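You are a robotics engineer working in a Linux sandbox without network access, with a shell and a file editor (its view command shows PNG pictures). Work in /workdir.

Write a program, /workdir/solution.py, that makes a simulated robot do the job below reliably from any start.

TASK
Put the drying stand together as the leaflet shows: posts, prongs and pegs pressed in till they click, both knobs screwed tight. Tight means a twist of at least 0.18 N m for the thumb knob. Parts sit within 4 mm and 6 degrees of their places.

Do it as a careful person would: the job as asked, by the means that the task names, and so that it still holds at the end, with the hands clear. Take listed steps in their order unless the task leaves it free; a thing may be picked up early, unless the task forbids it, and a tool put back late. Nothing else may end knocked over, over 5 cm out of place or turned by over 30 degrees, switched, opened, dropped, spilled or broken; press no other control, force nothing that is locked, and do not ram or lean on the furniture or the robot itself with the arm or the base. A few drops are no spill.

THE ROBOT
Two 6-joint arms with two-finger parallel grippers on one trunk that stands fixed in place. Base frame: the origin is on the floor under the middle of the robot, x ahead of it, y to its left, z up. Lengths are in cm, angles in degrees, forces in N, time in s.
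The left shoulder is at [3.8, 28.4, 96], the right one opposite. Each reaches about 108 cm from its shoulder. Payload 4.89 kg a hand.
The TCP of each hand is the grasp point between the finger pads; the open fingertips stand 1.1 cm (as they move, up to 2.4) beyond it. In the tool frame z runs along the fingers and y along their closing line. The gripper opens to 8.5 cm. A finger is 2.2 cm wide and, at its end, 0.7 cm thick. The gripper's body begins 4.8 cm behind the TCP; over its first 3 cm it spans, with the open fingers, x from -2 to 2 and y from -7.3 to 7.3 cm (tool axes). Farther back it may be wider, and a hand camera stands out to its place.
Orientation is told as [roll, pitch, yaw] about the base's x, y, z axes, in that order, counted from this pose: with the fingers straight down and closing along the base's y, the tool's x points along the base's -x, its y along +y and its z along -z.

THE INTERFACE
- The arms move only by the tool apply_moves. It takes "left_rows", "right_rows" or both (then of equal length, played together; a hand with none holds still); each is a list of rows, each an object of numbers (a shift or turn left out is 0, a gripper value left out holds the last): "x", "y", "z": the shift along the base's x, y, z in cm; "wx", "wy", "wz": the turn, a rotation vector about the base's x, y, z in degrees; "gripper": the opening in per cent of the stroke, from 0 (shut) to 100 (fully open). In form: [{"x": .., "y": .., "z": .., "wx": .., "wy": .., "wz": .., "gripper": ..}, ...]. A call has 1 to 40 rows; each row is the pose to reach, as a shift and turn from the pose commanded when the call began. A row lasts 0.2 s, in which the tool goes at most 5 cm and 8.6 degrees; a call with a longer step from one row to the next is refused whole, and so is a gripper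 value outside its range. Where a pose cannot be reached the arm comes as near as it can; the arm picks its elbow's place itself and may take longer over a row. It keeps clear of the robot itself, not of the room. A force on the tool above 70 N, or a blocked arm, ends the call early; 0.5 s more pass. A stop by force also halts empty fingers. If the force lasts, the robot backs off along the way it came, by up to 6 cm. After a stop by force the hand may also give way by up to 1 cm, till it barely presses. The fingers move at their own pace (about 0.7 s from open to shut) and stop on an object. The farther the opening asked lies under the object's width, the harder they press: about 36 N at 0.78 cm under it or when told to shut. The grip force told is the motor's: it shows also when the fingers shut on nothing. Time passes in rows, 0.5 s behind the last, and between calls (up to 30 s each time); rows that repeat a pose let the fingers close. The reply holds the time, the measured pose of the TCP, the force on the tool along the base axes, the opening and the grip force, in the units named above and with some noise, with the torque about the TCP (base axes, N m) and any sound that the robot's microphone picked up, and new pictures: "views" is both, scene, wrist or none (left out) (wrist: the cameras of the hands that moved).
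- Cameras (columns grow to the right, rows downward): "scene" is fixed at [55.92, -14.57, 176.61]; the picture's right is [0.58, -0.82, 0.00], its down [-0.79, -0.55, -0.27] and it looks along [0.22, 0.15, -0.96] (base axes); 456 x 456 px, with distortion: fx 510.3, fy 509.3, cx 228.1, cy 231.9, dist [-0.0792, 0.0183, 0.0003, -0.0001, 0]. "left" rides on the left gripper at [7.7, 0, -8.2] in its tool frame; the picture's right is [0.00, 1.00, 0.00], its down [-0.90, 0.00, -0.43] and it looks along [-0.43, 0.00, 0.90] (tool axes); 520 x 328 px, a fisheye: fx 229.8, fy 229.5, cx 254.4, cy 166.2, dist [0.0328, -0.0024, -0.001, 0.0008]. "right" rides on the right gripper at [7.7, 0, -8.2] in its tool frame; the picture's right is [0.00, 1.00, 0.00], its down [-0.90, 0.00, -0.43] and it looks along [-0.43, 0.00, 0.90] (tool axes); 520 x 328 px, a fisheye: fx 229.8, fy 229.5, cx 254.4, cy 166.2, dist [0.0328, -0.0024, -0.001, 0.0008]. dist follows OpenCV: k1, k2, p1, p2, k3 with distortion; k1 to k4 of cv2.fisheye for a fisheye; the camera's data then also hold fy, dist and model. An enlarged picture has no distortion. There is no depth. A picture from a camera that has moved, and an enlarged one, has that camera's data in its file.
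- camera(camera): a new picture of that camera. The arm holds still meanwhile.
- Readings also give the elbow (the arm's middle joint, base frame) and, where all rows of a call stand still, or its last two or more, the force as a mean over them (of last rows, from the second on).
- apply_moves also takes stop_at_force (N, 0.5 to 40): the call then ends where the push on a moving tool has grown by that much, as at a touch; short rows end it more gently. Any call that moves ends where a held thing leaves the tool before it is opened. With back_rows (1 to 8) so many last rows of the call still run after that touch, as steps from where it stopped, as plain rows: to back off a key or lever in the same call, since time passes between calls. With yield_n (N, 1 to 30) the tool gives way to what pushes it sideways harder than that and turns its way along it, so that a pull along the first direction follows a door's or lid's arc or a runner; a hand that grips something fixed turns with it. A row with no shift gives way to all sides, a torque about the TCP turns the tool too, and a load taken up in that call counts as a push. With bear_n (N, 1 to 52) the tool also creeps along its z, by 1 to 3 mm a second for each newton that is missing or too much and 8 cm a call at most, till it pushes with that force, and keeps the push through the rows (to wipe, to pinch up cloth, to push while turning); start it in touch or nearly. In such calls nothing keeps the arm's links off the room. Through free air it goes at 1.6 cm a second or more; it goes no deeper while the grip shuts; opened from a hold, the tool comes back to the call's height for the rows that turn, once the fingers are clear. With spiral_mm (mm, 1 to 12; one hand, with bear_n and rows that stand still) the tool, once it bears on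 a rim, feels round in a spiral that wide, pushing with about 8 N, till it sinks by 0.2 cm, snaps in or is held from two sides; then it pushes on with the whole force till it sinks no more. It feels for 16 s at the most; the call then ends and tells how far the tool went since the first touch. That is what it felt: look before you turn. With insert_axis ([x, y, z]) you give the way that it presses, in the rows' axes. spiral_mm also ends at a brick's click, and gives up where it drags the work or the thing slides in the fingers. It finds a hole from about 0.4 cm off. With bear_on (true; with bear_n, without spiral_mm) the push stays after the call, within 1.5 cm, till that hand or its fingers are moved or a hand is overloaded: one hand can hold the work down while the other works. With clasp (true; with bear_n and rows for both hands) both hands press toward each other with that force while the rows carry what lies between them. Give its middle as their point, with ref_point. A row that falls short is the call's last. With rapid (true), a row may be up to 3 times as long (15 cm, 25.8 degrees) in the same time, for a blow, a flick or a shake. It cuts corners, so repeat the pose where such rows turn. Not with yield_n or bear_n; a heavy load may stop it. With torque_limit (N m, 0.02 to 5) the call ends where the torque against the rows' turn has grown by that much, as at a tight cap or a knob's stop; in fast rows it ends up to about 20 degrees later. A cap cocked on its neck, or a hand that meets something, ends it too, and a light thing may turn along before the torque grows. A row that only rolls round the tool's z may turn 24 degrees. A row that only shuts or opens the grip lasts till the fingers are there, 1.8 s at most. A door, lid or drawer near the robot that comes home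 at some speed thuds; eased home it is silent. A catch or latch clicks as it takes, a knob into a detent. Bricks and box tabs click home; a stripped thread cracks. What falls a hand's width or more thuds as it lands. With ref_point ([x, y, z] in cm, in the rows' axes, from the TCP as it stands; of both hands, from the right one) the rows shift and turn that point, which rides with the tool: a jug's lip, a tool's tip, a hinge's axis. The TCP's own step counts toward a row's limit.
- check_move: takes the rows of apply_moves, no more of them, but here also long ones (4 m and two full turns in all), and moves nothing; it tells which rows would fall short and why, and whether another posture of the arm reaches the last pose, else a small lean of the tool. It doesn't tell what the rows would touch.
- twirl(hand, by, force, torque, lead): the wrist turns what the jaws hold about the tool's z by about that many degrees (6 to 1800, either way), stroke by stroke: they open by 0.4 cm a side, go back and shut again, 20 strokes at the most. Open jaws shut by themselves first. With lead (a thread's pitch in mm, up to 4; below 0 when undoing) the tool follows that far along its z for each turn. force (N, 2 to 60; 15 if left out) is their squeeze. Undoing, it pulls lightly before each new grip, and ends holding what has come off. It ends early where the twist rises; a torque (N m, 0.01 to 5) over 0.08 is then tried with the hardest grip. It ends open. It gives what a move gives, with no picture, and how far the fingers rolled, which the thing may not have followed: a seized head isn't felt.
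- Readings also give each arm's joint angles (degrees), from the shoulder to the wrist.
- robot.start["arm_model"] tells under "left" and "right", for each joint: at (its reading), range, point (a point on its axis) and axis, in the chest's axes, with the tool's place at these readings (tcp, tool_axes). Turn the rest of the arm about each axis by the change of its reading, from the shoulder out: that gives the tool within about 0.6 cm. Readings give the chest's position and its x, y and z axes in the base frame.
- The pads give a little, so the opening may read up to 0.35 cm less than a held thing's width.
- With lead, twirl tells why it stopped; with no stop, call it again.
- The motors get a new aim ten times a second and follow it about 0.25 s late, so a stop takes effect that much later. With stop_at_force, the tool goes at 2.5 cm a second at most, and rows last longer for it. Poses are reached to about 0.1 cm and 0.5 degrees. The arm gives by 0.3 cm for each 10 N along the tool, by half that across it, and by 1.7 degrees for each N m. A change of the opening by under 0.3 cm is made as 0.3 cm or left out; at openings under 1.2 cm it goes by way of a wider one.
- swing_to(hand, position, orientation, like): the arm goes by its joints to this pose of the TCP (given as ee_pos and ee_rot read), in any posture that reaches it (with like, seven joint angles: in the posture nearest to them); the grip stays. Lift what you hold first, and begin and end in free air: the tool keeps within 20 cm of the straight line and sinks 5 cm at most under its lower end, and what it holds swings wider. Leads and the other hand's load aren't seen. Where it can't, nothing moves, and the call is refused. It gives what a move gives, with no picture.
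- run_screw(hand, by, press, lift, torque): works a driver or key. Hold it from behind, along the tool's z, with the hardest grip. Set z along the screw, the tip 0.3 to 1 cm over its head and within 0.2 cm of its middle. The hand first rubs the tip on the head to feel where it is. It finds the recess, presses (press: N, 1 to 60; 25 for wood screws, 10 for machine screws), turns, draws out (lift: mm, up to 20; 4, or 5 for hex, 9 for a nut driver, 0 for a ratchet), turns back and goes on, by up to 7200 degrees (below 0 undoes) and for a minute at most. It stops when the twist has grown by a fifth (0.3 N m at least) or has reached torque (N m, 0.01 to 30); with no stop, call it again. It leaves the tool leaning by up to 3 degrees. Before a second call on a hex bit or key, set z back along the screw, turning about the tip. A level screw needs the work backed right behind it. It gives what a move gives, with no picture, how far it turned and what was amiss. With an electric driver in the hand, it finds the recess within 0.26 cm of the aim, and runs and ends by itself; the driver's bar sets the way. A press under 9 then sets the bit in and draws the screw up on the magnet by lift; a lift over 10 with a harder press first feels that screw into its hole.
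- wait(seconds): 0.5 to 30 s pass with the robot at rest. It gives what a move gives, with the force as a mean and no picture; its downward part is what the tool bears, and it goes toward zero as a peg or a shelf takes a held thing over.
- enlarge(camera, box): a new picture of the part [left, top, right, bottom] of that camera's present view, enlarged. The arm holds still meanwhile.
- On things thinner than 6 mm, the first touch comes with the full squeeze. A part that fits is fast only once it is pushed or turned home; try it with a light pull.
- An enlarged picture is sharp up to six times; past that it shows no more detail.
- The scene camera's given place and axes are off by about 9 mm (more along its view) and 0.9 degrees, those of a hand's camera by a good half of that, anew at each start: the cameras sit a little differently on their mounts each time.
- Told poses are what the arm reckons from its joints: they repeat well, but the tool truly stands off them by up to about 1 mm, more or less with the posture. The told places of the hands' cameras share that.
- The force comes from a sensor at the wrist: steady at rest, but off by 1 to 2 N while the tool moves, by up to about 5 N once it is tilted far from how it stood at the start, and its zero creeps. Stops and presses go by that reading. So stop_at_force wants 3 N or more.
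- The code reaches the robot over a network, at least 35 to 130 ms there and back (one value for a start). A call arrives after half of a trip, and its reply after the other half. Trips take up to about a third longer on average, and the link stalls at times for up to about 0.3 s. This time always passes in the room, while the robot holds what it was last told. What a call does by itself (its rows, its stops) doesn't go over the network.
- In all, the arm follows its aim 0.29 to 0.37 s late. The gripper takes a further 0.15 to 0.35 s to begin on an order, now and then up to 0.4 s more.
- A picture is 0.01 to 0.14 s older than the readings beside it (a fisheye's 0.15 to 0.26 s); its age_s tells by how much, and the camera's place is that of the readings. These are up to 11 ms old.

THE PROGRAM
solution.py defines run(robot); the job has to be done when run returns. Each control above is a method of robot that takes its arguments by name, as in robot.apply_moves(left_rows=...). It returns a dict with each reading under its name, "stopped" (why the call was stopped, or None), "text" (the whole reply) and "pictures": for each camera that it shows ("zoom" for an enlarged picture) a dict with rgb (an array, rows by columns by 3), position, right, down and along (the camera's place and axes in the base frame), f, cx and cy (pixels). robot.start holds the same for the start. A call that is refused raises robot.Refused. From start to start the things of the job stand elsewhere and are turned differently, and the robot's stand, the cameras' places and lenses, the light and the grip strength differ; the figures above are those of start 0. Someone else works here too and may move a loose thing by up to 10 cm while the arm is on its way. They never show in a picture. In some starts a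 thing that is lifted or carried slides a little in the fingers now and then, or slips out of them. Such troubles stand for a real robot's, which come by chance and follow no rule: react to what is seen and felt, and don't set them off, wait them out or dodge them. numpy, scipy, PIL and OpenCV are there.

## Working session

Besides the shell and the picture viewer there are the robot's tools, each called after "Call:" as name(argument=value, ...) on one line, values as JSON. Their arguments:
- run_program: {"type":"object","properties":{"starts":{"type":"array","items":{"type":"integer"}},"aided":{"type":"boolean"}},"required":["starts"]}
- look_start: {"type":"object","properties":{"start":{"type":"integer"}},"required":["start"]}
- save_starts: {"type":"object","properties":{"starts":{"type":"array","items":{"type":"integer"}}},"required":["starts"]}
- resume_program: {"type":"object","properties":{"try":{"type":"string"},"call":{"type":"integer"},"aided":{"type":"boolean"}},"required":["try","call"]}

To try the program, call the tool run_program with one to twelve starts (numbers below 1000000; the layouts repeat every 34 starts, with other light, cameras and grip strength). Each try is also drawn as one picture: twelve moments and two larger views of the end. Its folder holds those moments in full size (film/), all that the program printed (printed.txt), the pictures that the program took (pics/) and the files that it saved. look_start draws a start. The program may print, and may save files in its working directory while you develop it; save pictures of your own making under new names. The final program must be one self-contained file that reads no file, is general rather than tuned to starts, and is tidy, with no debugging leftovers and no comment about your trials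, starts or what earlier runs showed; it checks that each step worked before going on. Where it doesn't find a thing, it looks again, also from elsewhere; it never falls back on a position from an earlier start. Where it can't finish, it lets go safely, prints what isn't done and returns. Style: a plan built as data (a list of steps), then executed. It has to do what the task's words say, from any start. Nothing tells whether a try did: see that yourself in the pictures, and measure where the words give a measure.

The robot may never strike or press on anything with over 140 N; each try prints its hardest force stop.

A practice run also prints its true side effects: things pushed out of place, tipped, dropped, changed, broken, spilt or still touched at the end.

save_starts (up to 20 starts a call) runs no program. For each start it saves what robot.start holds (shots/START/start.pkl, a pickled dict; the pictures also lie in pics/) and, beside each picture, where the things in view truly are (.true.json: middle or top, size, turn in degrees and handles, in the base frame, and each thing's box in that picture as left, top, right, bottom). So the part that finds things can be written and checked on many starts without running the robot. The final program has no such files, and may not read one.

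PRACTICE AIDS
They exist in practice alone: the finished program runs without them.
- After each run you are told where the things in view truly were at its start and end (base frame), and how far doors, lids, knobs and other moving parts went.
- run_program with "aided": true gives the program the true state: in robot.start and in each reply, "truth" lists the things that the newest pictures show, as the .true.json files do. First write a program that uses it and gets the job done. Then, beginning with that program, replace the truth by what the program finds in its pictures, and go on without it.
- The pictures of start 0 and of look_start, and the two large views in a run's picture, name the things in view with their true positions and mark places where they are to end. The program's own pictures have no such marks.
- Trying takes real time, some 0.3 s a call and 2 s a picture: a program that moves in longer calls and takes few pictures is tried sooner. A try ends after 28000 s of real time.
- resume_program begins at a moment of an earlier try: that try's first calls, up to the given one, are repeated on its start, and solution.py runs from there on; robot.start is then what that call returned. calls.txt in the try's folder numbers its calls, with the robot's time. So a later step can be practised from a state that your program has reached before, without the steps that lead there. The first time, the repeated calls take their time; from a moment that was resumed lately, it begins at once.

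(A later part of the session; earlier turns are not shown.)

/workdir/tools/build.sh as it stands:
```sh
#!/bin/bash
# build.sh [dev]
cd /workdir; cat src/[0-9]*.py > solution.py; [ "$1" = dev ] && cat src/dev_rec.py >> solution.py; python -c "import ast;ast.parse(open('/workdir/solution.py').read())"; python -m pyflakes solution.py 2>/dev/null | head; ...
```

```bash
cd /workdir; cat src/60_body.py src/70_cell.py src/75_finding.py
```

```text
# ---------------------------------------------------------------------------- moving

MOST_ROWS = 40
GIVE = 0.015


class Trouble(Exception):
    """A step did not go as planned."""


def eased(efforts):
    """Where the rows of a move lie, as shares of it, given its effort (in rows) so far at each share."""
    total = efforts[-1]
    count = int(np.ceil(total + 1.5))
    speeds = np.minimum(1, 0.35 * np.minimum(np.arange(count) + 1, count - np.arange(count)))
    while speeds.sum() < total:
        speeds = np.insert(speeds, count // 2, 1.0)
    return np.interp(np.cumsum(speeds) / speeds.sum() * total, efforts,
                     np.linspace(0, 1, len(efforts)))


def nearest_on(path, tool):
    """The pose on a path that is nearest to the tool's."""
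    fine = np.linspace(path[:-1], path[1:], 20).reshape(-1, 4, 4)
    best = fine[length(((fine - tool) * (15, 15, 15, 1)).reshape(-1, 16)).argmin()]
    return pose(best[:3, 3], Rotation.from_matrix(best[:3, :3]).as_rotvec(degrees=True))


class Body:
    """The robot's controls, in terms of absolute poses."""

    def __init__(self, robot):
        self.robot = robot
        self.readings = dict(robot.start)
        self.aim = {hand: self.tool(hand) for hand in HANDS}
        self.cameras = {name: Camera() for name in (*HANDS, "scene")}
        self.heard = ""

    def tool(self, hand):
        turn = Rotation.from_euler("xyz", self.readings[hand + "_ee_rot"], degrees=True)
        return pose(self.readings[hand + "_ee_pos"], turn.as_rotvec(degrees=True)) @ TOOL_DOWN

    def gap(self, hand):
        return self.readings[hand + "_finger_gap"]

    def force(self, hand):
        return np.array(self.readings.get(hand + "_mean force") or self.readings[hand + "_contact_force"])

    def torque(self, hand):
        return np.array(self.readings[hand + "_ft_torque"])

    def send(self, hand, rows, **options):
        """One call of apply_moves; gives why it was stopped, or None."""
        self.readings = self.robot.apply_moves(**{hand + "_rows": rows}, **options)
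        self.heard += str(self.readings.get("heard", ""))
        return self.readings["stopped"]

    def play(self, hand, tools, pressing=False, **options):
        """Go through these poses, one a row; gives why the arm was stopped, or None."""
        for first in range(0, len(tools), MOST_ROWS):
            chunk, aim = np.array(tools[first:first + MOST_ROWS]), self.aim[hand]
            rows, last = [], np.zeros(3)
            for shift, turn in zip(chunk[:, :3, 3] - aim[:3, 3], turn_between(aim, chunk)):
                last = min(turn, turn - 360 * unit(turn), key=lambda way: length(way - last))
                rows.append(dict(zip(("x", "y", "z", "wx", "wy", "wz"), map(float, [*shift, *last]))))
            stopped = self.send(hand, rows, **options)
            tool = self.tool(hand)
            aim = nearest_on([aim, *chunk], tool) if stopped else chunk[-1]
            astray = length(tool[:3, 3] - aim[:3, 3]) > 0.3 or length(turn_between(tool, aim)) > 1.5
            self.aim[hand] = tool if astray and not pressing else aim
            if stopped:
                return stopped
        return None

    def line(self, hand, goal, step=2.5, **options):
        """Go straight to a pose, by at most step a row."""
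        start = self.aim[hand]
        shift, turn = goal[:3, 3] - start[:3, 3], turn_between(start, goal)
        shares = eased([0, max(length(shift) / step, length(turn) / 6, 0.01)])
        tools = [shifted(turned(start, share * turn, start[:3, 3]), share * shift) for share in shares]
        return self.play(hand, tools + tools[-1:], **options)

    def shift(self, hand, shift, step=2.5, **options):
        return self.line(hand, shifted(self.aim[hand], shift), step, **options)

    def nudge(self, hand, turn, about):
        """Make a small turn by way of a larger one, which the arm follows more exactly."""
        goal = turned(self.aim[hand], turn, about)
        self.line(hand, shifted(turned(goal, 1.6 * unit(turn), about), 0.3 * UP))
        return self.play(hand, [goal] * 3)

    def give(self, hand, force):
        """How far the aim has to lie beyond the tool for it to push down with this force."""
        along = self.tool(hand)[:3, 2]
        return -GIVE * force * (UP + along[2] * along)

    def push(self, hand, force):
        """Push down from where the tool is with about this force; with 0, stop pushing."""
        goal = self.aim[hand].copy()
        goal[:3, 3] = self.tool(hand)[:3, 3] + self.give(hand, force)
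        return self.play(hand, [goal] * 4, pressing=True)

    def follow(self, hand, corners):
        """Go along a path in joint space, slowing down at its corners."""
        tools = []
        for start, end in zip(corners, corners[1:]):
            fine = forward(hand, np.linspace(start, end, 60))[0]
            efforts = np.maximum(length(np.diff(fine[:, :3, 3], axis=0)) / 4.2,
                                 length(turn_between(fine[:-1], fine[1:])) / 7.5) + 1e-6
            shares = eased(np.r_[0, np.cumsum(efforts)])
            tools += list(forward(hand, start + shares[:, None] * (end - start))[0])
        return self.play(hand, tools + tools[-1:])

    def grip(self, hand, gap):
        """Set the fingers' opening and wait for them."""
        row = {"gripper": float(np.clip(100 * gap / STROKE, 0, 100))}
        return self.send(hand, [row, row])

    def screens(self):
        """The spheres of both arms and hands, which hide things from the cameras."""
        spheres = []
        for hand in HANDS:
            tool, on_hand = self.tool(hand), hand_spheres(self.gap(hand))[:-2]
            spheres += [np.c_[place(tool, on_hand[:, :3]), on_hand[:, 3]],
                        np.c_[forward(hand, solve(hand, tool))[1][0], ARM_RADII]]
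        return np.vstack(spheres)

    def look(self, camera):
        picture = self.robot.camera(camera=camera)["pictures"][camera]
        return View(picture, self.cameras[camera], self.screens())

    def zoom(self, camera, view, points):
        """An enlarged picture of the part of a fresh view that shows these points."""
        pixels = view.pixels(np.asarray(points))
        half = np.clip(np.ptp(pixels, axis=0).max() / 2, view.size[0] / 11, view.size.min() / 2 - 1)
        middle = np.clip((pixels.min(axis=0) + pixels.max(axis=0)) / 2, half, view.size - half - 1)
        corners = [round(value) for value in (*(middle - half), *(middle + half))]
        picture = self.robot.enlarge(camera=camera, box=corners)["pictures"]["zoom"]
        return View(picture, self.cameras[camera], self.screens())



# ---------------------------------------------------------------------------- getting about

PARKED = {"left": tool_pose((42, 47, 108), 0, 0), "right": tool_pose((42, -47, 108), 0, 0)}
UNSEEN = {BOARD: box((61, 140), (-110, 110), (0, 95)), LEAFLET: box((100, 140), (-110, 110), (0, 102))}


class Cell:
    """The robot among the things that it knows of."""

    def __init__(self, robot):
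        self.body = Body(robot)
        self.things = []
        self.held = {}
        self.scene = None

    def all(self, shape):
        return [thing for thing in self.things if thing.shape.name == shape.name]

    @property
    def base(self):
        return self.all(BASE)[0]

    def follow_base(self):
        """Keep the fitted parts with the base after it has been measured anew."""
        for thing in self.things:
            if thing.seat is not None:
                thing.pose = self.base.pose @ thing.seat

    def solids(self, *without):
        """The obstacles: the room, the known things, and the space where tall ones may yet be."""
        without = [*without, *self.held.values()]
        return (ROOM + [solid for shape, solid in UNSEEN.items() if not self.all(shape)]
                + [solid for thing in self.things if thing not in without for solid in thing.solids])

    def is_parked(self, hand):
        return length(self.body.tool(hand)[:3, 3] - PARKED[hand][:3, 3]) < 2

    def carried(self, hand):
        """The part in a hand, with its pose brought up to date."""
        part = self.held[hand]
        part.pose = self.body.tool(hand) @ inverse(part.grip)
        return part

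    def travel(self, hand, goal):
        """Take a hand, with what it holds, to a pose by a free path, the other arm out of the way."""
        body, other = self.body, HANDS[hand == "left"]
        if goal is not PARKED[hand] and not self.is_parked(other):
            self.travel(other, PARKED[other])
        spheres = hand_spheres(body.gap(hand))
        if hand in self.held:
            spheres = np.vstack([spheres, load_spheres(self.held[hand].shape, self.held[hand].grip)])
        solids = self.solids() + arm_solids(other, body.tool(other))
        corners = Router(hand, spheres, solids, body.aim[hand], goal).path()
        if not corners:
            raise Trouble("no free path")
        stopped = body.follow(hand, corners)
        if hand in self.held:
            self.carried(hand)
        if stopped:
            raise Trouble(stopped)

    def park(self):
        for hand in HANDS:
            if not self.is_parked(hand):
                self.travel(hand, PARKED[hand])

    def viewpoint(self, hand, point, distance, aside, tilt):
        """A free pose from which the hand's camera sees a point, turned aside from the arm's line."""
        line = outward_to(hand, point)
        tool = tool_pose(point, np.degrees(np.arctan2(line[1], line[0])) + aside, tilt)
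        tool = tool @ pose(-CAMERA - distance * unit(np.array([-0.2, 0, 1])))
        shifts = sorted(itertools.product(range(0, 40, 2), range(0, 20, 2)), key=lambda s: np.hypot(*s))
        tools = np.array([shifted(tool, up * UP - back * line) for back, up in shifts])
        joints = solve(hand, tools)
        room = arm_clearance(hand, joints, hand_spheres(self.body.gap(hand)), self.solids())
        free = np.flatnonzero((room > SAFE + 0.2) & (joints[:, 2] > 22))
        return tools[free[0]] if len(free) else None

    def views_of(self, point, distance, angles, hand=None):
        """Pictures of a point from an empty hand's camera, one for each (aside, tilt) in reach."""
        empty = [other for other in HANDS if other not in self.held]
        hand = hand or min(empty, key=lambda other: length(point - PARKED[other][:3, 3])
                           + 25 * self.is_parked(other))
        views = []
        for aside, tilt in angles:
            tool = self.viewpoint(hand, point, distance, aside, tilt)
            if tool is not None:
                self.travel(hand, tool)
                views.append(self.body.look(hand))
        return views


# ---------------------------------------------------------------------------- finding

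WORK_AREA = ((63, 104), (-48, 56))
LEAFLET_AREA = ((90, 116), (-30, 50))
SEARCH_STEPS = {"base": 0.8, "board": 0.8, "leaflet": 0.8, "rail": 0.6, "post": 0.6,
                "prong": 0.5, "peg": 0.5, "knob": 0.35, "holder": 0.3}
AROUND = [(50, 22), (0, -15), (-50, 22)]
FIXED = (0.005,) * 6
FINE = (0.6, 0.35, 0.2, 0.15)


def sliding(thing, shift, turn):
    """How far a thing that rests on something may be off: along the level, and about the vertical."""
    axes = np.abs(thing.pose[:3, :3].T)
    return (*(axes @ (shift, shift, 0.02)), *(axes @ (0.03, 0.03, turn)))


def lies(shape):
    """The ways in which a thing may lie, as (shape, roll, level), the usual one first."""
    if not shape.width:
        return [(shape, 0, 0.0)]
    if shape.name == "rail":
        return [(RAIL, 0, 1.1), (RAIL_ON_EDGE, 0, 0.3), (RAIL, 0, BASE_TOP)]
    ways = [(shape, roll, level) for roll in (0, 90) for level in (0.5, BASE_TOP)]
    return ways if shape in (KNOB, HOLDER) else ways[2:] + ways[:2]


def hunt(shape, roll, level, view, things):
    """Where in a view, among known things, a thing that lies this way may be; the likeliest first."""
    step, solids = SEARCH_STEPS[shape.name], [solid for thing in things for solid in thing.solids]
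    turn = 360 if roll else 360 / shape.symmetry if shape.symmetry else 1
    yaws = np.arange(0, turn, min(30, 500 * step / shape.girth))
    frames = np.array([resting(shape, TABLE + level, yaw, roll) for yaw in yaws])
    shifts = grid(*LEAFLET_AREA if shape is LEAFLET else WORK_AREA, step)
    top = max(solid.at(frames[0]).corners[:, 2].max() for solid in shape.solids)
    shifts = shifts[view.shows(shifts + top * UP, solids)]
    if not len(shifts):
        return []
    centre, spotted = shifts.mean(axis=0), []
    for _, frame in search(shape, shifted(frames, centre), shifts - centre, [view], step)[:600]:
        thing = Thing(shape, frame)
        if (all(length(thing.middle - other.middle) > 2.5 for other in spotted)
                and (not shape.width or clearance(place(frame, shape.spheres[:, :3]), 0, solids) > -0.5)):
            spotted.append(thing)
        if len(spotted) == 5:
            break
    reaches = np.array([2, 1, 0.5, 0.4]) * step
    shares = {thing: refine({thing: np.maximum(sliding(thing, 1, 3), 0.5)}, [view], things, reaches)[thing]
              for thing in spotted}
    return sorted((thing for thing in spotted if shares[thing] > 0.4), key=lambda thing: -shares[thing])


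def levels_under(part, things, margin):
    """The heights of the surfaces under a part, for each of its spheres."""
    points = place(part.pose, part.shape.spheres[:, :3])
    levels = np.full(len(points), TABLE)
    for solid in (solid for thing in things if thing.shape in (BOARD, BASE) for solid in thing.solids):
        points[:, 2] = solid.frame[2, 3]
        over = solid.distance(points) < margin
        if not solid.is_round:
            levels[over] = np.maximum(levels[over], solid.corners[:, 2].max())
    return levels


def measure(part, views, things):
    """The best fit of a loose part near where it was spotted, as (share of its edges that fit, part).

    It is tried lying flat on what is under it and, unless that is even ground, lying askew.
    """
    def fitted(shape, roll, yaw, loose):
        level = levels_under(part, things, 0.1).max()
        way = Thing(shape, shifted(resting(shape, level, yaw, roll), part.middle * (1, 1, 0)))
        frames = [turned(way.pose, turn * UP, way.middle) for turn in (-2, 0, 2)]
        way.pose = search(shape, frames, grid((-2, 2), (-2, 2), 0.4), views, 0.4, things)[0][1]
        loose = loose or np.maximum(sliding(way, 1, 10), (0, 0, 0, 2 * bool(roll), 0, 0))
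        return refine({way: loose}, views, things, (1.2, *FINE))[way], way

    yaw, roll = heading(part.pose), 90 * (lean(part.pose) > 45)
    ways = [(RAIL, 0, yaw), (RAIL_ON_EDGE, 0, yaw)] if part.shape.name == "rail" else [(part.shape, 0, yaw)]
    if roll:
        ways = [(part.shape, roll, yaw), (part.shape, roll, yaw + 180)]
    share, flat = max((fitted(*way, None) for way in ways), key=lambda fit: fit[0])
    near = [solid for thing in things if thing.shape.width for solid in thing.solids]
    if (np.ptp(np.r_[levels_under(flat, things, 1.0), levels_under(flat, things, -1.0)]) < 0.1
            and clearance(place(flat.pose, flat.shape.spheres[:, :3]), flat.shape.spheres[:, 3], near) > 0.3):
        return share, flat
    askew = [fitted(ways[0][0], roll + more, heading(flat.pose), (1, 1, 1, 15, 15, 10))
             for more in (0, 25, -25)]
    better, tilted = max(askew, key=lambda fit: fit[0])
    return (better, tilted) if better > share + 0.07 else (share, flat)


def confirm_part(cell, part):
    """Look at a loose part from three sides; gives it as measured, or None if it is not there."""
    views = cell.views_of(part.middle, 20 + part.shape.girth / 12, AROUND)
    share, part = measure(part, views, cell.things) if len(views) > 1 else (0, None)
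    return [part] if share > 0.4 else None


def confirm_base(cell, base):
    """Measure the base with the hands' cameras, and with it how they sit on their mounts."""
    hands = [hand for hand in HANDS if hand not in cell.held]
    cameras = [cell.body.cameras[hand] for hand in hands]
    views = [view for hand in hands for view in
             cell.views_of(base.middle, 29, [(-65, 0), (0, 28), (0, -15), (65, 0)], hand)]
    frames = [base.pose @ yawed(turn + flip) for turn in (-2, 0, 2) for flip in (0, 180)]
    frames = [pose((*frame[:2, 3], TABLE), (0, 0, heading(frame))) for frame in frames]
    base.pose = search(BASE, frames, grid((-4, 4), (-4, 4), 0.6), views, 0.8)[0][1]
    mounts = [camera.mount for camera in cameras]
    refine({base: (1, 1, 0.03, 0.05, 0.05, 2)}, views, cell.things, (1.5, 1.0, 0.6, 0.3), cameras)
    if refine({base: (0.2, 0.2, 0.01, 0.01, 0.01, 1)}, views, cell.things, (0.2, 0.12), cameras)[base] > 0.55:
        return [base]
    for camera, mount in zip(cameras, mounts):
        camera.mount = mount
    return None


def confirm_board(cell, board):
    """Measure the board with the rods that stand in it, and how the scene camera sits."""
    views, fits = cell.views_of(board.middle, 32, [(40, 20), (-40, 20)]), []
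    for flip in (0, 180):
        stocked = Thing(STOCKED_BOARD, pose((*board.pose[:2, 3], TABLE), (0, 0, heading(board.pose) + flip)))
        frames = [stocked.pose @ yawed(turn) for turn in (-2, 0, 2)]
        stocked.pose = search(STOCKED_BOARD, frames, grid((-4, 4), (-4, 4), 0.5), views, 0.5)[0][1]
        fits.append((refine({stocked: sliding(stocked, 1, 2)}, views, cell.things, FINE)[stocked], stocked))
    share, stocked = max(fits, key=lambda fit: fit[0])
    if share < 0.45:
        return None
    refine({cell.base: FIXED, stocked: FIXED}, [cell.scene], [*cell.things, stocked],
           (3.0, 2.0, 1.2, 0.7, 0.4, 0.2), [cell.body.cameras["scene"]])
    return [Thing(BOARD, stocked.pose)] + [Thing(shape, stocked.pose @ slot) for shape, slot in BOARD_SLOTS]


CONFIRMERS = {BASE: confirm_base, BOARD: confirm_board, LEAFLET: lambda cell, leaflet: [leaflet]}


def overviews(cell):
    """Pictures that show much of the table: the scene camera's, then a hand's from high up."""
    if cell.scene:
        yield cell.scene
    cell.park()
    cell.scene = cell.body.look("scene")
    yield cell.scene
    for y, aside in ((-28, 0), (-12, 40), (4, -40), (20, 0), (38, 0)):
        yield from cell.views_of(np.array([84, y, TABLE]), 36, [(aside, 0)])


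def find(cell, shape):
    """Find one more thing of this shape, and add it to the known ones."""
    confirm, refuted = CONFIRMERS.get(shape, confirm_part), []
    for view in overviews(cell):
        for kind, roll, level in lies(shape):
            for thing in hunt(kind, roll, level, view, cell.things)[:2]:
                way = np.r_[thing.middle, roll]
                if sum(length(way - other) < 2 for other in refuted) > 1:
                    continue
                found = confirm(cell, thing)
                if found:
                    cell.things += found
                    return found[0]
                refuted.append(way)
    raise Trouble(f"the {shape.name} is nowhere to be seen")
```

```bash
cd /workdir; cat src/80_handling.py src/85_fitting.py src/90_plan.py src/dev_rec.py
```

```text
# ---------------------------------------------------------------------------- taking and leaving

TOUCH = 4.0
INVENTORY = [(BASE, 1), (BOARD, 1), (LEAFLET, 1), (RAIL, 1), (HOLDER, 1), (KNOB, 2),
             (POST, 2), (PRONG, 2), (PEG, 2)]


def take_stock(cell):
    """Find every thing whose place is not known."""
    for shape, count in INVENTORY:
        while len(cell.all(shape)) < count:
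            find(cell, shape)


def forget(cell, *things):
    """Give up the places of things that are no longer there."""
    cell.things = [thing for thing in cell.things if thing not in things]
    cell.scene = None


def is_loose(thing):
    return thing.shape.width and thing.seat is None and thing.grip is None


def is_gone(thing, view, things):
    """Whether a view shows the place of a thing well, and the thing is not in it."""
    in_sight = len(visible_outline(thing, view, things, thing.shape.girth / 60))
    return in_sight > 30 and refine({thing: FIXED}, [view], things, (0.5,))[thing] < 0.2


def holds(cell, hand):
    """Whether the fingers are still shut on their part."""
    return abs(cell.body.gap(hand) + 0.1 - cell.held[hand].shape.width) < 0.4


def let_go(cell, hand, away):
    """Open the fingers and draw them off the part."""
    part = cell.carried(hand)
    cell.body.push(hand, 0)
    cell.body.grip(hand, opening(part.shape))
    cell.held.pop(hand).grip = None
    cell.body.shift(hand, away, step=0.5, stop_at_force=15)
    return part


def take(cell, transfer):
    """Pick a part up, after a last look at it and its neighbours."""
    body, hand, part, visit = cell.body, transfer.hand, transfer.part, transfer.pick
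    if body.gap(hand) > opening(part.shape) + 0.2:
        body.grip(hand, opening(part.shape))
    cell.travel(hand, shifted(visit.tool, visit.away))
    body.grip(hand, opening(part.shape))
    view = body.look(hand)
    part.pose = visit.tool @ inverse(transfer.grip)
    gone = [thing for thing in cell.things if is_loose(thing) and length(thing.middle - part.middle) < 18
            and is_gone(thing, view, cell.things)]
    turn = 1.5 if part.shape.name == "rail" else 0.1
    if refine({part: sliding(part, 0.3, turn)}, [view], cell.things, FINE)[part] < 0.4:
        gone.append(part)
    if gone:
        forget(cell, *gone)
        raise Trouble(f"the {gone[0].shape.name} is not where it was")
    tool = part.pose @ transfer.grip
    body.line(hand, shifted(tool, 0.7 * visit.away))
    if body.line(hand, tool, step=0.45, stop_at_force=7):
        body.line(hand, shifted(tool, visit.away))
        forget(cell, part)
        raise Trouble(f"the hand met something on its way to the {part.shape.name}")
    body.grip(hand, part.shape.width - 0.6 if part.shape is HOLDER else 0)
    part.grip, cell.held[hand] = transfer.grip, part
    if not holds(cell, hand):
        forget(cell, let_go(cell, hand, visit.away))
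        raise Trouble(f"the fingers missed the {part.shape.name}")
    stopped = body.shift(hand, LIFT * UP, step=0.4, stop_at_force=15)
    if stopped:
        raise Trouble(stopped)
    refit_load(cell, hand, [body.look(hand)])


def refit_load(cell, hand, views):
    """Measure how a part lies in the fingers, where it may have slid or swung."""
    if not holds(cell, hand):
        raise Trouble("the part has slipped out of the fingers")
    part, tool = cell.carried(hand), cell.body.tool(hand)
    expected, hinge = part.pose, place(part.pose, part.hinge)
    reaches = (0.3, 0.15, 0.1) if len(views) == 1 else (0.3, 0.15, 0.08, 0.05)
    share = refine({part: (0.08, 0.08, 0.04, 0.2, 0.6, 0.3)}, views, cell.things, reaches)[part]
    slid = Thing(part.shape, expected, part.grip)
    frames = [turned(expected, turn * tool[:3, 1], hinge) for turn in np.arange(-30, 31, 2.5)]
    shifts = grid((-2, 2), (-2, 2), 0.25)[:, :2] @ expected[:3, [0, 2]].T
    slid.pose = search(part.shape, frames, shifts, views, 0.2, cell.things[:0])[0][1]
    others = [thing for thing in cell.things if thing is not part]
    if refine({slid: (0.5, 0.08, 0.5, 0.2, 6, 0.3)}, views, others, reaches)[slid] > share + 0.12:
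        part.pose = slid.pose
    part.grip = inverse(part.pose) @ tool


def hover(cell, hand, goal):
    """Bring the held part over its goal and measure it there; gives the visit, and its views."""
    body, part = cell.body, cell.held[hand]
    for _ in range(3):
        planned = part.grip
        visit = goal.visit(hand, part.shape, planned, cell.solids())
        if not visit:
            raise Trouble(f"the {part.shape.name} cannot be brought to its place with this grip")
        cell.travel(hand, shifted(visit.tool, goal.rise * UP))
        wide, frame = body.look(hand), visit.tool @ inverse(planned)
        focus = place(cell.carried(hand).pose, (-12 * (part.shape.name == "rail"), 0, 0))
        corners = np.array(list(itertools.product((-1, 1), (-1, 1), (-1.4, 0.8))))
        views = [wide, body.zoom(hand, wide, focus + corners * (*[0.7 + part.shape.width / 2] * 2, 2))]
        refit_load(cell, hand, views)
        if length(turn_between(planned, part.grip)) < 3 and length((planned - part.grip)[:3, 3]) < 0.6:
            return visit, frame, views
    raise Trouble(f"the {part.shape.name} keeps sliding in the fingers")


def square_up(cell, hand, frame):
    """Turn the held part about its foot till it stands as the frame does."""
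    for _ in range(3):
        part = cell.carried(hand)
        turn = turn_between(part.pose, frame)
        if not part.shape.symmetry:
            turn -= (turn @ frame[:3, 2]) * frame[:3, 2]
        if length(turn) < (0.15 if part.shape is RAIL else 0.5):
            return
        cell.body.nudge(hand, turn, part.pose[:3, 3])


def come_down(cell, hand, point, height, depth):
    """Bring the held part's foot to a height over a point, then lower it till it touches.

    Gives how high over the point the foot has ended.
    """
    for more in (0.9, 0.4):
        cell.body.shift(hand, point + (height + more) * UP - cell.carried(hand).pose[:3, 3],
                        step=0.5, stop_at_force=2 * TOUCH)
    above = cell.carried(hand).pose[2, 3] - point[2]
    cell.body.shift(hand, -(above + depth) * UP, step=0.13, stop_at_force=TOUCH)
    if not holds(cell, hand):
        raise Trouble("the part has slipped out of the fingers")
    return cell.carried(hand).pose[2, 3] - point[2]


def set_down(cell, hand, goal):
    """Lay the held part on the table, and measure it there."""
    visit, frame, _ = hover(cell, hand, goal)
    square_up(cell, hand, frame)
    come_down(cell, hand, frame[:3, 3], 0.2, 0.8)
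    part = let_go(cell, hand, visit.away)
    forget(cell, part)
    shape = RAIL if part.shape is RAIL_ON_EDGE else part.shape
    flat = shifted(resting(shape, TABLE, heading(part.pose)), part.middle * (1, 1, 0))
    cell.things += confirm_part(cell, Thing(shape, flat)) or []


def fetch(cell, shape, goal):
    """Get a part into a hand that can take it to the goal, if need be by way of the table."""
    for _ in range(4):
        take_stock(cell)
        parts = [part for part in cell.all(shape) if is_loose(part)]
        ready = [part for part in parts
                 if part.shape is shape and not (shape is KNOB and lean(part.pose) > 6)]
        direct = [plan_transfer(part, goal, cell.solids(part)) for part in ready]
        if any(direct):
            transfer = min(filter(None, direct), key=lambda way: way.cost)
            take(cell, transfer)
            return transfer.hand
        relay = next(filter(None, (plan_relay(part, goal, cell.solids(part)) for part in parts)), None)
        if not relay:
            forget(cell, *parts)
            break
        take(cell, relay)
        set_down(cell, relay.hand, relay.goal)
    raise Trouble(f"no way to take the {shape.name} to its place")


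# ---------------------------------------------------------------------------- fitting the parts

TRIAL_OFFSETS = [(0, 0), (0, 0), (1, 0), (-1, 0), (0, 1), (0, -1), (2, 0), (-2, 0)]
PRESSES = (9, 14, 19, 23, 26, 28, 28)
PITCH, LANDING, FREE_TURNS, MOST_TURNS = 0.125, 0.8, 4.8, 9
TIGHT, HOLD_DOWN = 0.24, 14


def line_up(cell, hand, step):
    """Hover over a step's seat and measure the base from there; gives the visit and the part's goal."""
    base = cell.base
    visit, frame, (wide, close) = hover(cell, hand, step.goal(base))
    seat = inverse(base.pose) @ frame
    if refine({base: sliding(base, 0.2, 0.3)}, [wide], cell.things, FINE)[base] < 0.3:
        forget(cell, base)
        raise Trouble("the base is not where it was")
    if step.shape in (POST, PRONG, PEG):
        refine({base: sliding(base, 0.1, 0.005)}, [close], cell.things, (0.15, 0.08, 0.05))
    cell.follow_base()
    square_up(cell, hand, base.pose @ seat)
    return visit, base.pose @ seat


def correct_by_touch(cell, hand, excess):
    """Move the held part's model along the camera's line of sight, down by what a touch has shown."""
    part, tool = cell.carried(hand), cell.body.tool(hand)
    sight = part.pose[:3, 3] - place(tool, CAMERA)
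    part.grip = inverse(shifted(part.pose, -excess * sight / sight[2])) @ tool


def enter(cell, hand, step, play):
    """Lower the held part past the rim of its seat, trying round about by steps of play."""
    visit, frame = line_up(cell, hand, step)
    for trial, offset in enumerate(TRIAL_OFFSETS):
        height = come_down(cell, hand, place(frame, (*(play * np.array(offset)), 0)), step.rim, 0.3)
        if height < step.rim - 0.5:
            return visit, frame
        if trial == 0 and step.shape in (POST, PRONG, PEG):
            correct_by_touch(cell, hand, height - step.rim)
    cell.body.shift(hand, 2 * UP)
    raise Trouble(f"the {step.shape.name} does not go in")


def is_fast(cell, hand):
    """Whether the held part resists a light pull."""
    body = cell.body
    body.push(hand, 0)
    before = body.force(hand)[2]
    body.push(hand, -7)
    pull = before - body.force(hand)[2]
    body.push(hand, 0)
    return pull > 3


def press(cell, hand):
    """Press ever harder on the held part; tells whether it has clicked."""
    body = cell.body
    body.heard, start = "", body.tool(hand)[2, 3]
    for force in PRESSES:
        body.push(hand, force)
        if "snap" in body.heard or body.tool(hand)[2, 3] < start - 1.6:
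            break
    return "snap" in body.heard


def press_in(cell, hand, step):
    """Put a post, prong or peg into its hole and press it till it clicks."""
    cell.body.heard = ""
    visit, _ = enter(cell, hand, step, 0.045)
    if not ("snap" in cell.body.heard or press(cell, hand) or is_fast(cell, hand)):
        cell.body.shift(hand, (step.rim + 2) * UP, step=0.4, stop_at_force=12)
        raise Trouble(f"the {step.shape.name} does not click")
    return let_go(cell, hand, visit.away)


def put_on(cell, hand, step):
    """Lay the rail over the studs, or stand the holder in its ring."""
    visit, frame = enter(cell, hand, step, 0.1)
    refit_load(cell, hand, [cell.body.look(hand)])
    part = cell.carried(hand)
    if lean(part.pose) > 2.5 or abs(part.pose[2, 3] - frame[2, 3]) > 0.45:
        cell.body.shift(hand, (step.rim + 1.5) * UP, step=0.4, stop_at_force=12)
        raise Trouble(f"the {step.shape.name} has caught on one side")
    return let_go(cell, hand, visit.away)


def stroke(body, hand, axis, angle, rate, **options):
    """Turn a hand about a knob's axis: clockwise down the thread, or back; gives how far it got."""
    start = body.aim[hand]
    tools = [shifted(turned(start, -turn * UP, axis), -max(turn, 0) * PITCH / 360 * UP)
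             for turn in angle * eased([0, abs(angle) / rate])]
    if body.play(hand, tools + tools[-1:], pressing=True, **options):
        return (180 - turn_between(start, body.aim[hand])[2] - angle / 2) % 360 - 180 + angle / 2
    return angle


def twist(body, hand, axis):
    """The torque on a hand about an upright axis."""
    return (body.torque(hand) + np.cross(body.tool(hand)[:3, 3] - axis, body.force(hand)) / 100)[2]


def tighten(body, hand, axis, sweep, idle):
    """Turn a knob slowly, holding its post down; gives how far it went and whether it is tight."""
    body.push(hand, HOLD_DOWN)
    gone = 0.0
    for _ in range(12):
        missing = TIGHT - (twist(body, hand, axis) - idle)
        if missing <= 0 or sweep - gone < 2:
            break
        gone += stroke(body, hand, axis, min(sweep - gone, 70), 2.2, torque_limit=max(missing, 0.03))
    is_tight = twist(body, hand, axis) - idle >= TIGHT
    if is_tight:
        gone += stroke(body, hand, axis, -1.0, 1)
    body.push(hand, 0)
    return gone, is_tight


def screw_on(cell, hand, step):
    """Set a knob on its stud and turn it, stroke by stroke, till it is tight."""
    body = cell.body
    visit, frame = line_up(cell, hand, step)
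    axis, idle = frame[:3, 3], twist(body, hand, frame[:3, 3])
    if abs(come_down(cell, hand, axis, LANDING, -0.2) - LANDING) > 0.4:
        body.shift(hand, 2 * UP)
        raise Trouble("the knob has not landed on its stud")
    body.heard, total, is_tight, is_free = "", 0.0, False, True
    while not is_tight and total < 360 * MOST_TURNS:
        if total:
            body.grip(hand, 0)
        if is_free and total + visit.sweep < 360 * FREE_TURNS:
            gone = stroke(body, hand, axis, visit.sweep, 8, torque_limit=0.2)
            is_free = gone == visit.sweep
        else:
            gone, is_tight = tighten(body, hand, axis, visit.sweep, idle)
        if not total and not is_fast(cell, hand):
            body.shift(hand, 2 * UP)
            raise Trouble("the knob has not caught its thread")
        if is_tight and "pop" in body.heard:
            press(cell, hand)
            body.push(hand, 0)
        total += max(gone, 20)
        body.grip(hand, opening(KNOB))
        stroke(body, hand, axis, -gone, 8)
    knob = let_go(cell, hand, visit.away)
    if not is_tight:
        forget(cell, knob)
        raise Trouble("the knob does not get tight")
    return knob


def sits(cell, part, views):
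    """Whether these views show a part in its seat."""
    seen = Thing(part.shape, cell.base.pose @ part.seat)
    others = [thing for thing in cell.things if thing is not part]
    share = refine({seen: (0.2, 0.2, 0.2, 2, 2, 2)}, views, others, FINE)[seen]
    return share > 0.35 and length(seen.middle - part.middle) < 0.4 and lean(seen.pose) < 6


# ---------------------------------------------------------------------------- the job

TRIES = 6


@dataclass
class Step:
    """One part to fit: its place and its foot's height on the base, and how high it meets a rim."""
    name: str
    shape: Shape
    spot: tuple
    height: float
    rim: float
    fit: object

    @property
    def seat(self):
        return pose((*self.spot, self.height))

    def goal(self, base):
        above = 1.6 if self.shape in (RAIL, HOLDER) else 2.3
        return Goal(base.pose @ self.seat, self.rim + above, is_screwed=self.shape is KNOB)


def make_plan():
    """The leaflet's steps, in its order."""
    post_foot, pin_foot = BASE_TOP - SOCKET_DEPTH, BASE_TOP - PIN_LENGTH
    rail_foot = post_foot + POST_HEIGHT
    stages = [(POST, SOCKETS, post_foot, SOCKET_DEPTH, press_in),
              (RAIL, [np.mean(SOCKETS, axis=0)], rail_foot, RAIL_HEIGHT + LANDING, put_on),
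              (KNOB, SOCKETS, rail_foot + RAIL_HEIGHT, LANDING, screw_on),
              (PRONG, PRONG_HOLES, pin_foot, PIN_LENGTH, press_in),
              (PEG, PEG_HOLES, pin_foot, PIN_LENGTH, press_in),
              (HOLDER, [RING], BASE_TOP, RING_HEIGHT, put_on)]
    return [Step(f"{shape.name} {number}" if len(spots) > 1 else shape.name, shape, spot, *rest)
            for shape, spots, *rest in stages for number, spot in enumerate(spots, 1)]


def attempt(cell, step):
    """Fit one part, and see that it sits."""
    take_stock(cell)
    cell.follow_base()
    hand = next(iter(cell.held), None) or fetch(cell, step.shape, step.goal(cell.base))
    part = step.fit(cell, hand, step)
    part.seat = step.seat
    cell.follow_base()
    if not (sits(cell, part, [cell.body.look(hand)])
            or sits(cell, part, cell.views_of(part.middle, 22, AROUND))):
        forget(cell, part)
        raise Trouble(f"the {part.shape.name} does not sit in its place")


def recover(cell):
    """After a trouble, write off a part that has left the fingers."""
    for hand in list(cell.held):
        cell.body.push(hand, 0)
        if not holds(cell, hand):
            forget(cell, cell.held.pop(hand))


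def carry_out(cell, step):
    """Attempt a step till it works; gives the last trouble if it never does."""
    for _ in range(TRIES):
        try:
            return attempt(cell, step)
        except Trouble as trouble:
            last = trouble
            recover(cell)
    return last


def clear_away(cell):
    """Put down what a hand still holds, and take both hands out of the way."""
    for hand, part in list(cell.held.items()):
        roll = 90 * (part.shape in (POST, PRONG, PEG))
        for spot in itertools.islice(free_spots(RAIL, 90, cell.solids()[len(ROOM):]), 8):
            goal = Goal(shifted(resting(part.shape, TABLE + roll / 70, 0, roll), spot[:3, 3] * (1, 1, 0)), LIFT)
            visit = goal.visit(hand, part.shape, part.grip, cell.solids())
            if visit:
                cell.travel(hand, shifted(visit.tool, LIFT * UP))
                cell.body.line(hand, visit.tool, step=0.2, stop_at_force=TOUCH)
                let_go(cell, hand, visit.away)
                break
    cell.park()


def run(robot):
    cell, plan = Cell(robot), make_plan()
    for hand in HANDS:
        cell.body.grip(hand, opening(POST))
    for index, step in enumerate(plan):
        trouble = carry_out(cell, step)
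        if trouble:
            print(f"Not done: {', '.join(left.name for left in plan[index:])} ({trouble}).")
            break
    else:
        print("The drying stand is put together.")
    try:
        clear_away(cell)
    except Trouble as trouble:
        print(f"The hands could not be cleared away: {trouble}.")


# ---- development recorder
import pickle as _pk, time as _tm, traceback as _tb, sys as _sys
class _Rec:
    def __init__(s, robot):
        s._r = robot; s.start = robot.start; s.Refused = robot.Refused; s.n = -1; s.t = 0; s.truth = []
        s._put('start', {}, robot.start)
    def _put(s, name, k, r):
        r = dict(r); r['pictures'] = {c: {**p, 'rgb': cv2.imencode('.jpg', p['rgb'], [1, 98, cv2.IMWRITE_JPEG_SAMPLING_FACTOR, cv2.IMWRITE_JPEG_SAMPLING_FACTOR_444])[1]} for c, p in (r.get('pictures') or {}).items()}
        with open('rec.pkl', 'wb' if name == 'start' else 'ab') as f: _pk.dump((name, k, r), f)
        s.n += 1; s.t = r.get('time', s.t); s.truth = r.get('truth') if r['pictures'] else s.truth
        if r.get('heard') or (r.get('stopped') and 'as was asked' not in r['stopped']): L('!!', r.get('heard'), r.get('stopped'))
    def __getattr__(s, name):
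        def call(**k):
            r = getattr(s._r, name)(**k); s._put(name, k, r); return r
        return call
def _f(x):
    if isinstance(x, Thing): return '%s(%.2f,%.2f,%.2f y%.1f t%.1f)' % (x.shape.name, *x.pose[:3, 3], heading(x.pose), lean(x.pose))
    if isinstance(x, (np.ndarray, list, tuple)): return '[' + ' '.join(map(_f, x)) + ']'
    if isinstance(x, (float, np.floating)): return '%.2f' % x
    return str(x)
def L(*a):
    with open('log.txt', 'a') as f: f.write('%d t%.0f ' % (REC.n, REC.t) + ' '.join(map(_f, a)) + '\n')
def _true(t):
    c = [o for o in REC.truth or [] if o['name'].endswith(t.shape.name)]
    if not c: return ''
    o = min(c, key=lambda o: length(t.middle[:2] - o['centre'][:2])); return 'T%s z%.1f y%d t%d' % (o['centre'], o['foot_top_z'][0], o['yaw'], o['tilt'])
def _wrap(name, after=None, before=None):
    f = globals()[name]
    def g(*a, **k):
        x = before and before(*a, **k); r = f(*a, **k)
        if after: after(r, x, *a, **k)
        return r
    globals()[name] = g
def _snap(cell, tag):
    st = dict(things=[(next(k for k, v in globals().items() if v is t.shape), t.pose, t.grip, t.seat) for t in cell.things], held={h: cell.things.index(p) for h, p in cell.held.items() if p in cell.things},
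              cams={k: (c.mount, c.grey) for k, c in cell.body.cameras.items()}, aim=dict(cell.body.aim), n=REC.n, tag=tag)
    with open('state.pkl', 'ab') as f: _pk.dump(st, f)
_SH = []
_wrap('refine', lambda r, x, *a, **k: _SH.extend(r.values()))
_wrap('attempt', None, lambda cell, step: (L('==', step.name), _snap(cell, step.name)))
_wrap('find', lambda r, x, cell, shape: L('found', r, _true(r), 'q', _SH[-5:]))
_wrap('measure', lambda r, x, part, *a: L(' measure', part, '->', r))
_wrap('plan_transfer', lambda r, t, part, *a: L(' plan', part.shape.name, r and (r.hand, r.cost, 'tilt', lean(r.grip @ TOOL_DOWN), r.grip[:3, 3]), '%.1fs' % (_tm.process_time() - t)), lambda *a: _tm.process_time())
_wrap('is_gone', lambda r, n, t, *a: len(_SH) > n and _SH[-1] < .4 and L('  gone?', t.shape.name, _SH[-1]), lambda *a: len(_SH))
_wrap('refit_load', lambda r, g, cell, h, v: L('  load', 'hoverq', g[1], 'q', _SH[-2:], 'dfoot', (inverse(g[0] @ inverse(cell.held[h].grip)) )[:3, 3], 'rot', turn_between(np.eye(4), inverse(g[0] @ inverse(cell.held[h].grip))) , cell.held[h], _true(cell.held[h]), 'gap', cell.body.gap(h)), lambda cell, h, v: (_snap(cell, 'load'), (cell.held[h].grip, _SH[-1]))[1])
_wrap('line_up', lambda r, x, cell, h, step: L('  lined', 'q', _SH[-2:], cell.base, 'sweep', r[0].sweep, 'turn', turn_between(cell.carried(h).pose, r[1])))
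_wrap('come_down', lambda r, x, cell, h, p, height, d: L('  down', 'rim', height, '->', r, 'lat', (cell.carried(h).pose[:3, 3] - p)[:2], 'F', cell.body.force(h), 'T', cell.body.torque(h)))
_wrap('stroke', lambda r, x, b, h, axis, angle, *a, **k: angle > 0 and L('   stroke', angle, r, 'z', b.tool(h)[2, 3], 'F', b.force(h), 'tw', twist(b, h, axis), 'gap', b.gap(h)))
_wrap('is_fast', lambda r, x, *a: L('  fast', r))
_wrap('sits', lambda r, x, cell, part, v: L('  sits', r, _SH[-1], _true(part)))
_push = Body.push
def _p(s, h, force):
    r = _push(s, h, force)
    if force: L('   push', force, 'z', s.tool(h)[2, 3], 'F', s.force(h))
    return r
Body.push = _p
_ti = Trouble.__init__
def _t(s, *a): _ti(s, *a); L('TROUBLE', *a); _TR.append('%d:%s' % (REC.t, a[0][:50]))
Trouble.__init__ = _t; _TR = []
_run = run
def run(robot):
    global REC
    REC = _Rec(robot); t = _tm.time(), _tm.process_time()
    try: _run(REC)
    except Exception: L(_tb.format_exc()); print(_tb.format_exc()[-400:])
    print(_TR[:8], 'wall %.0f cpu %.0f' % (_tm.time() - t[0], _tm.process_time() - t[1]))
```

```bash
cd /workdir; tools/build.sh dev
```

```text
1932 solution.py
```

Call:
run_program(starts=[0,2,8], aided=true)

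```text
start 0: the program ran to its end; ended at 653 s after 315 calls; force stops 1, the hardest at 98 N; side effects: dry knob0 is still touched; dry rail is still touched; dry post0 does not stay where it was left; picture: runs/017_start0/film.png
truly, at the start (base frame, cm): drying stand base middle [81.4, 21.4, 76.1], turned -91.0 degrees; cloth rail middle [76.2, -16.5, 76.4], turned -90.0 degrees; chopstick holder middle [82.3, -2.0, 79.2], turned 1.0 degrees; wooden post middle [87.7, -4.0, 84.3], turned -90.0 degrees; thumb knob middle [70.6, -14.7, 75.0], turned -93.0 degrees; wooden post middle [87.7, -9.0, 84.3], turned -90.0 degrees; thumb knob middle [80.2, -14.7, 75.8], turned 178.0 degrees; bottle prong middle [87.7, -14.0, 82.6], turned 180.0 degrees; bottle prong middle [87.7, -19.0, 82.6], turned -180.0 degrees; glass peg middle [87.7, -24.0, 79.8], turned -180.0 degrees; glass peg middle [87.7, -29.0, 79.8], turned -180.0 degrees
truly, at the end (base frame, cm): drying stand base middle [81.8, 21.2, 76.1], turned -92.0 degrees; cloth rail middle [83.9, 20.6, 94.9], turned -103.0 degrees; chopstick holder middle [82.3, -2.0, 79.2], turned 2.0 degrees; wooden post middle [78.5, 9.4, 87.9], turned -179.0 degrees; thumb knob middle [81.8, 8.8, 97.8], turned 20.0 degrees; wooden post middle [86.7, 32.7, 84.5], turned -92.0 degrees; thumb knob middle [80.2, -14.7, 75.8], turned 178.0 degrees; bottle prong middle [87.7, -14.0, 82.6], turned -180.0 degrees; bottle prong middle [87.7, -19.0, 82.6], turned -180.0 degrees; glass peg middle [87.7, -24.0, 79.8], turned -180.0 degrees; glass peg middle [87.7, -29.0, 79.8], turned -180.0 degrees; parts board middle [82.5, -16.5, 75.3], turned -90.0 degrees; drying stand leaflet middle [111.4, 5.7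, 87.3], turned -76.0 degrees
Not done: knob 1, knob 2, prong 1, prong 2, peg 1, peg 2, holder (the knob has not landed on its stud).
The hands could not be cleared away: stopped in row 11 (left hand): the force on the tool passed its limit at 98 N (the readings are from after the stop); the commanded pose is now the measured one.
['236:the post does not click', '270:the post does not click', '304:the post does not click', '336:the post does not click', '390:stopped in row 10 (left hand): the held thing left', '455:no way to take the knob to its place', '535:the knob has not caught its thread', '566:the knob has not caught its thread'] wall 1312 cpu 43

start 2: the program ran to its end; ended at 338 s after 172 calls; force stops 0; side effects: dry post0 is still touched; picture: runs/017_start2/film.png
truly, at the start (base frame, cm): drying stand base middle [80.6, 18.7, 76.1], turned 7.0 degrees; cloth rail middle [76.2, -16.5, 76.4], turned -90.0 degrees; chopstick holder middle [81.3, -6.5, 79.2], turned 180.0 degrees; wooden post middle [87.7, -4.0, 84.3], turned -90.0 degrees; thumb knob middle [69.7, -17.3, 75.0], turned 67.0 degrees; wooden post middle [87.7, -9.0, 84.3], turned -90.0 degrees; thumb knob middle [82.9, -17.0, 75.8], turned 115.0 degrees; bottle prong middle [87.7, -14.0, 82.6], turned 180.0 degrees; bottle prong middle [87.7, -19.0, 82.6], turned 180.0 degrees; glass peg middle [87.7, -24.0, 79.8], turned 180.0 degrees; glass peg middle [87.7, -29.0, 79.8], turned 180.0 degrees
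truly, at the end (base frame, cm): drying stand base middle [80.6, 18.6, 76.1], turned 7.0 degrees; cloth rail middle [76.2, -16.5, 76.4], turned -90.0 degrees; chopstick holder middle [81.3, -6.5, 79.2], turned -180.0 degrees; wooden post middle [38.8, 47.0, 102.6], turned 0.0 degrees; thumb knob middle [69.7, -17.3, 75.0], turned 67.0 degrees; wooden post middle [87.7, -9.0, 84.3], turned -90.0 degrees; thumb knob middle [82.9, -17.0, 75.8], turned 115.0 degrees; bottle prong middle [87.7, -14.0, 82.6], turned -180.0 degrees; bottle prong middle [87.7, -19.0, 82.6], turned -180.0 degrees; glass peg middle [87.7, -24.0, 79.8], turned -180.0 degrees; glass peg middle [87.7, -29.0, 79.8], turned -180.0 degrees
Not done: post 1, post 2, rail, knob 1, knob 2, prong 1, prong 2, peg 1, peg 2, holder (the post does not click).
['165:the post does not click', '200:the post does not click', '232:the post does not click', '264:the post does not click', '297:the post does not click', '332:the post does not click'] wall 642 cpu 24

start 8: the program ran to its end; ended at 486 s after 227 calls; force stops 0; side effects: none; picture: runs/017_start8/film.png
truly, at the start (base frame, cm): drying stand base middle [83.2, 25.5, 76.1], turned -91.0 degrees; cloth rail middle [75.3, -23.3, 76.1], turned -93.0 degrees; chopstick holder middle [82.4, -2.5, 79.2], turned 79.0 degrees; wooden post middle [87.7, 1.0, 84.3], turned -90.0 degrees; thumb knob middle [83.3, -13.5, 75.8], turned -65.0 degrees; wooden post middle [87.7, -4.0, 84.3], turned -90.0 degrees; thumb knob middle [81.7, -23.5, 75.8], turned 180.0 degrees; bottle prong middle [87.7, -9.0, 82.6], turned 180.0 degrees; bottle prong middle [87.7, -14.0, 82.6], turned 180.0 degrees; glass peg middle [87.7, -19.0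, 79.8], turned 180.0 degrees; glass peg middle [87.7, -24.0, 79.8], turned 180.0 degrees; parts board middle [82.5, -11.5, 75.3], turned -90.0 degrees
truly, at the end (base frame, cm): drying stand base middle [83.3, 25.5, 76.1], turned -91.0 degrees; cloth rail middle [88.0, 25.4, 92.5], turned -91.0 degrees; chopstick holder middle [82.4, -2.5, 79.2], turned 79.0 degrees; wooden post middle [87.7, 13.5, 84.4], turned -1.0 degrees; thumb knob middle [83.3, -13.5, 75.8], turned -65.0 degrees; wooden post middle [88.0, 37.4, 84.4], turned -91.0 degrees; thumb knob middle [81.7, -23.5, 75.8], turned 180.0 degrees; bottle prong middle [87.7, -9.0, 82.6], turned 180.0 degrees; bottle prong middle [87.7, -14.0, 82.6], turned 180.0 degrees; glass peg middle [87.7, -19.0, 79.8], turned 180.0 degrees; glass peg middle [87.7, -24.0, 79.8], turned 180.0 degrees
Not done: knob 1, knob 2, prong 1, prong 2, peg 1, peg 2, holder (no way to take the knob to its place).
['165:the post does not click', '305:no way to take the knob to its place', '339:no way to take the knob to its place', '373:no way to take the knob to its place', '409:no way to take the knob to its place', '443:no way to take the knob to its place', '476:no way to take the knob to its place'] wall 879 cpu 71
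```

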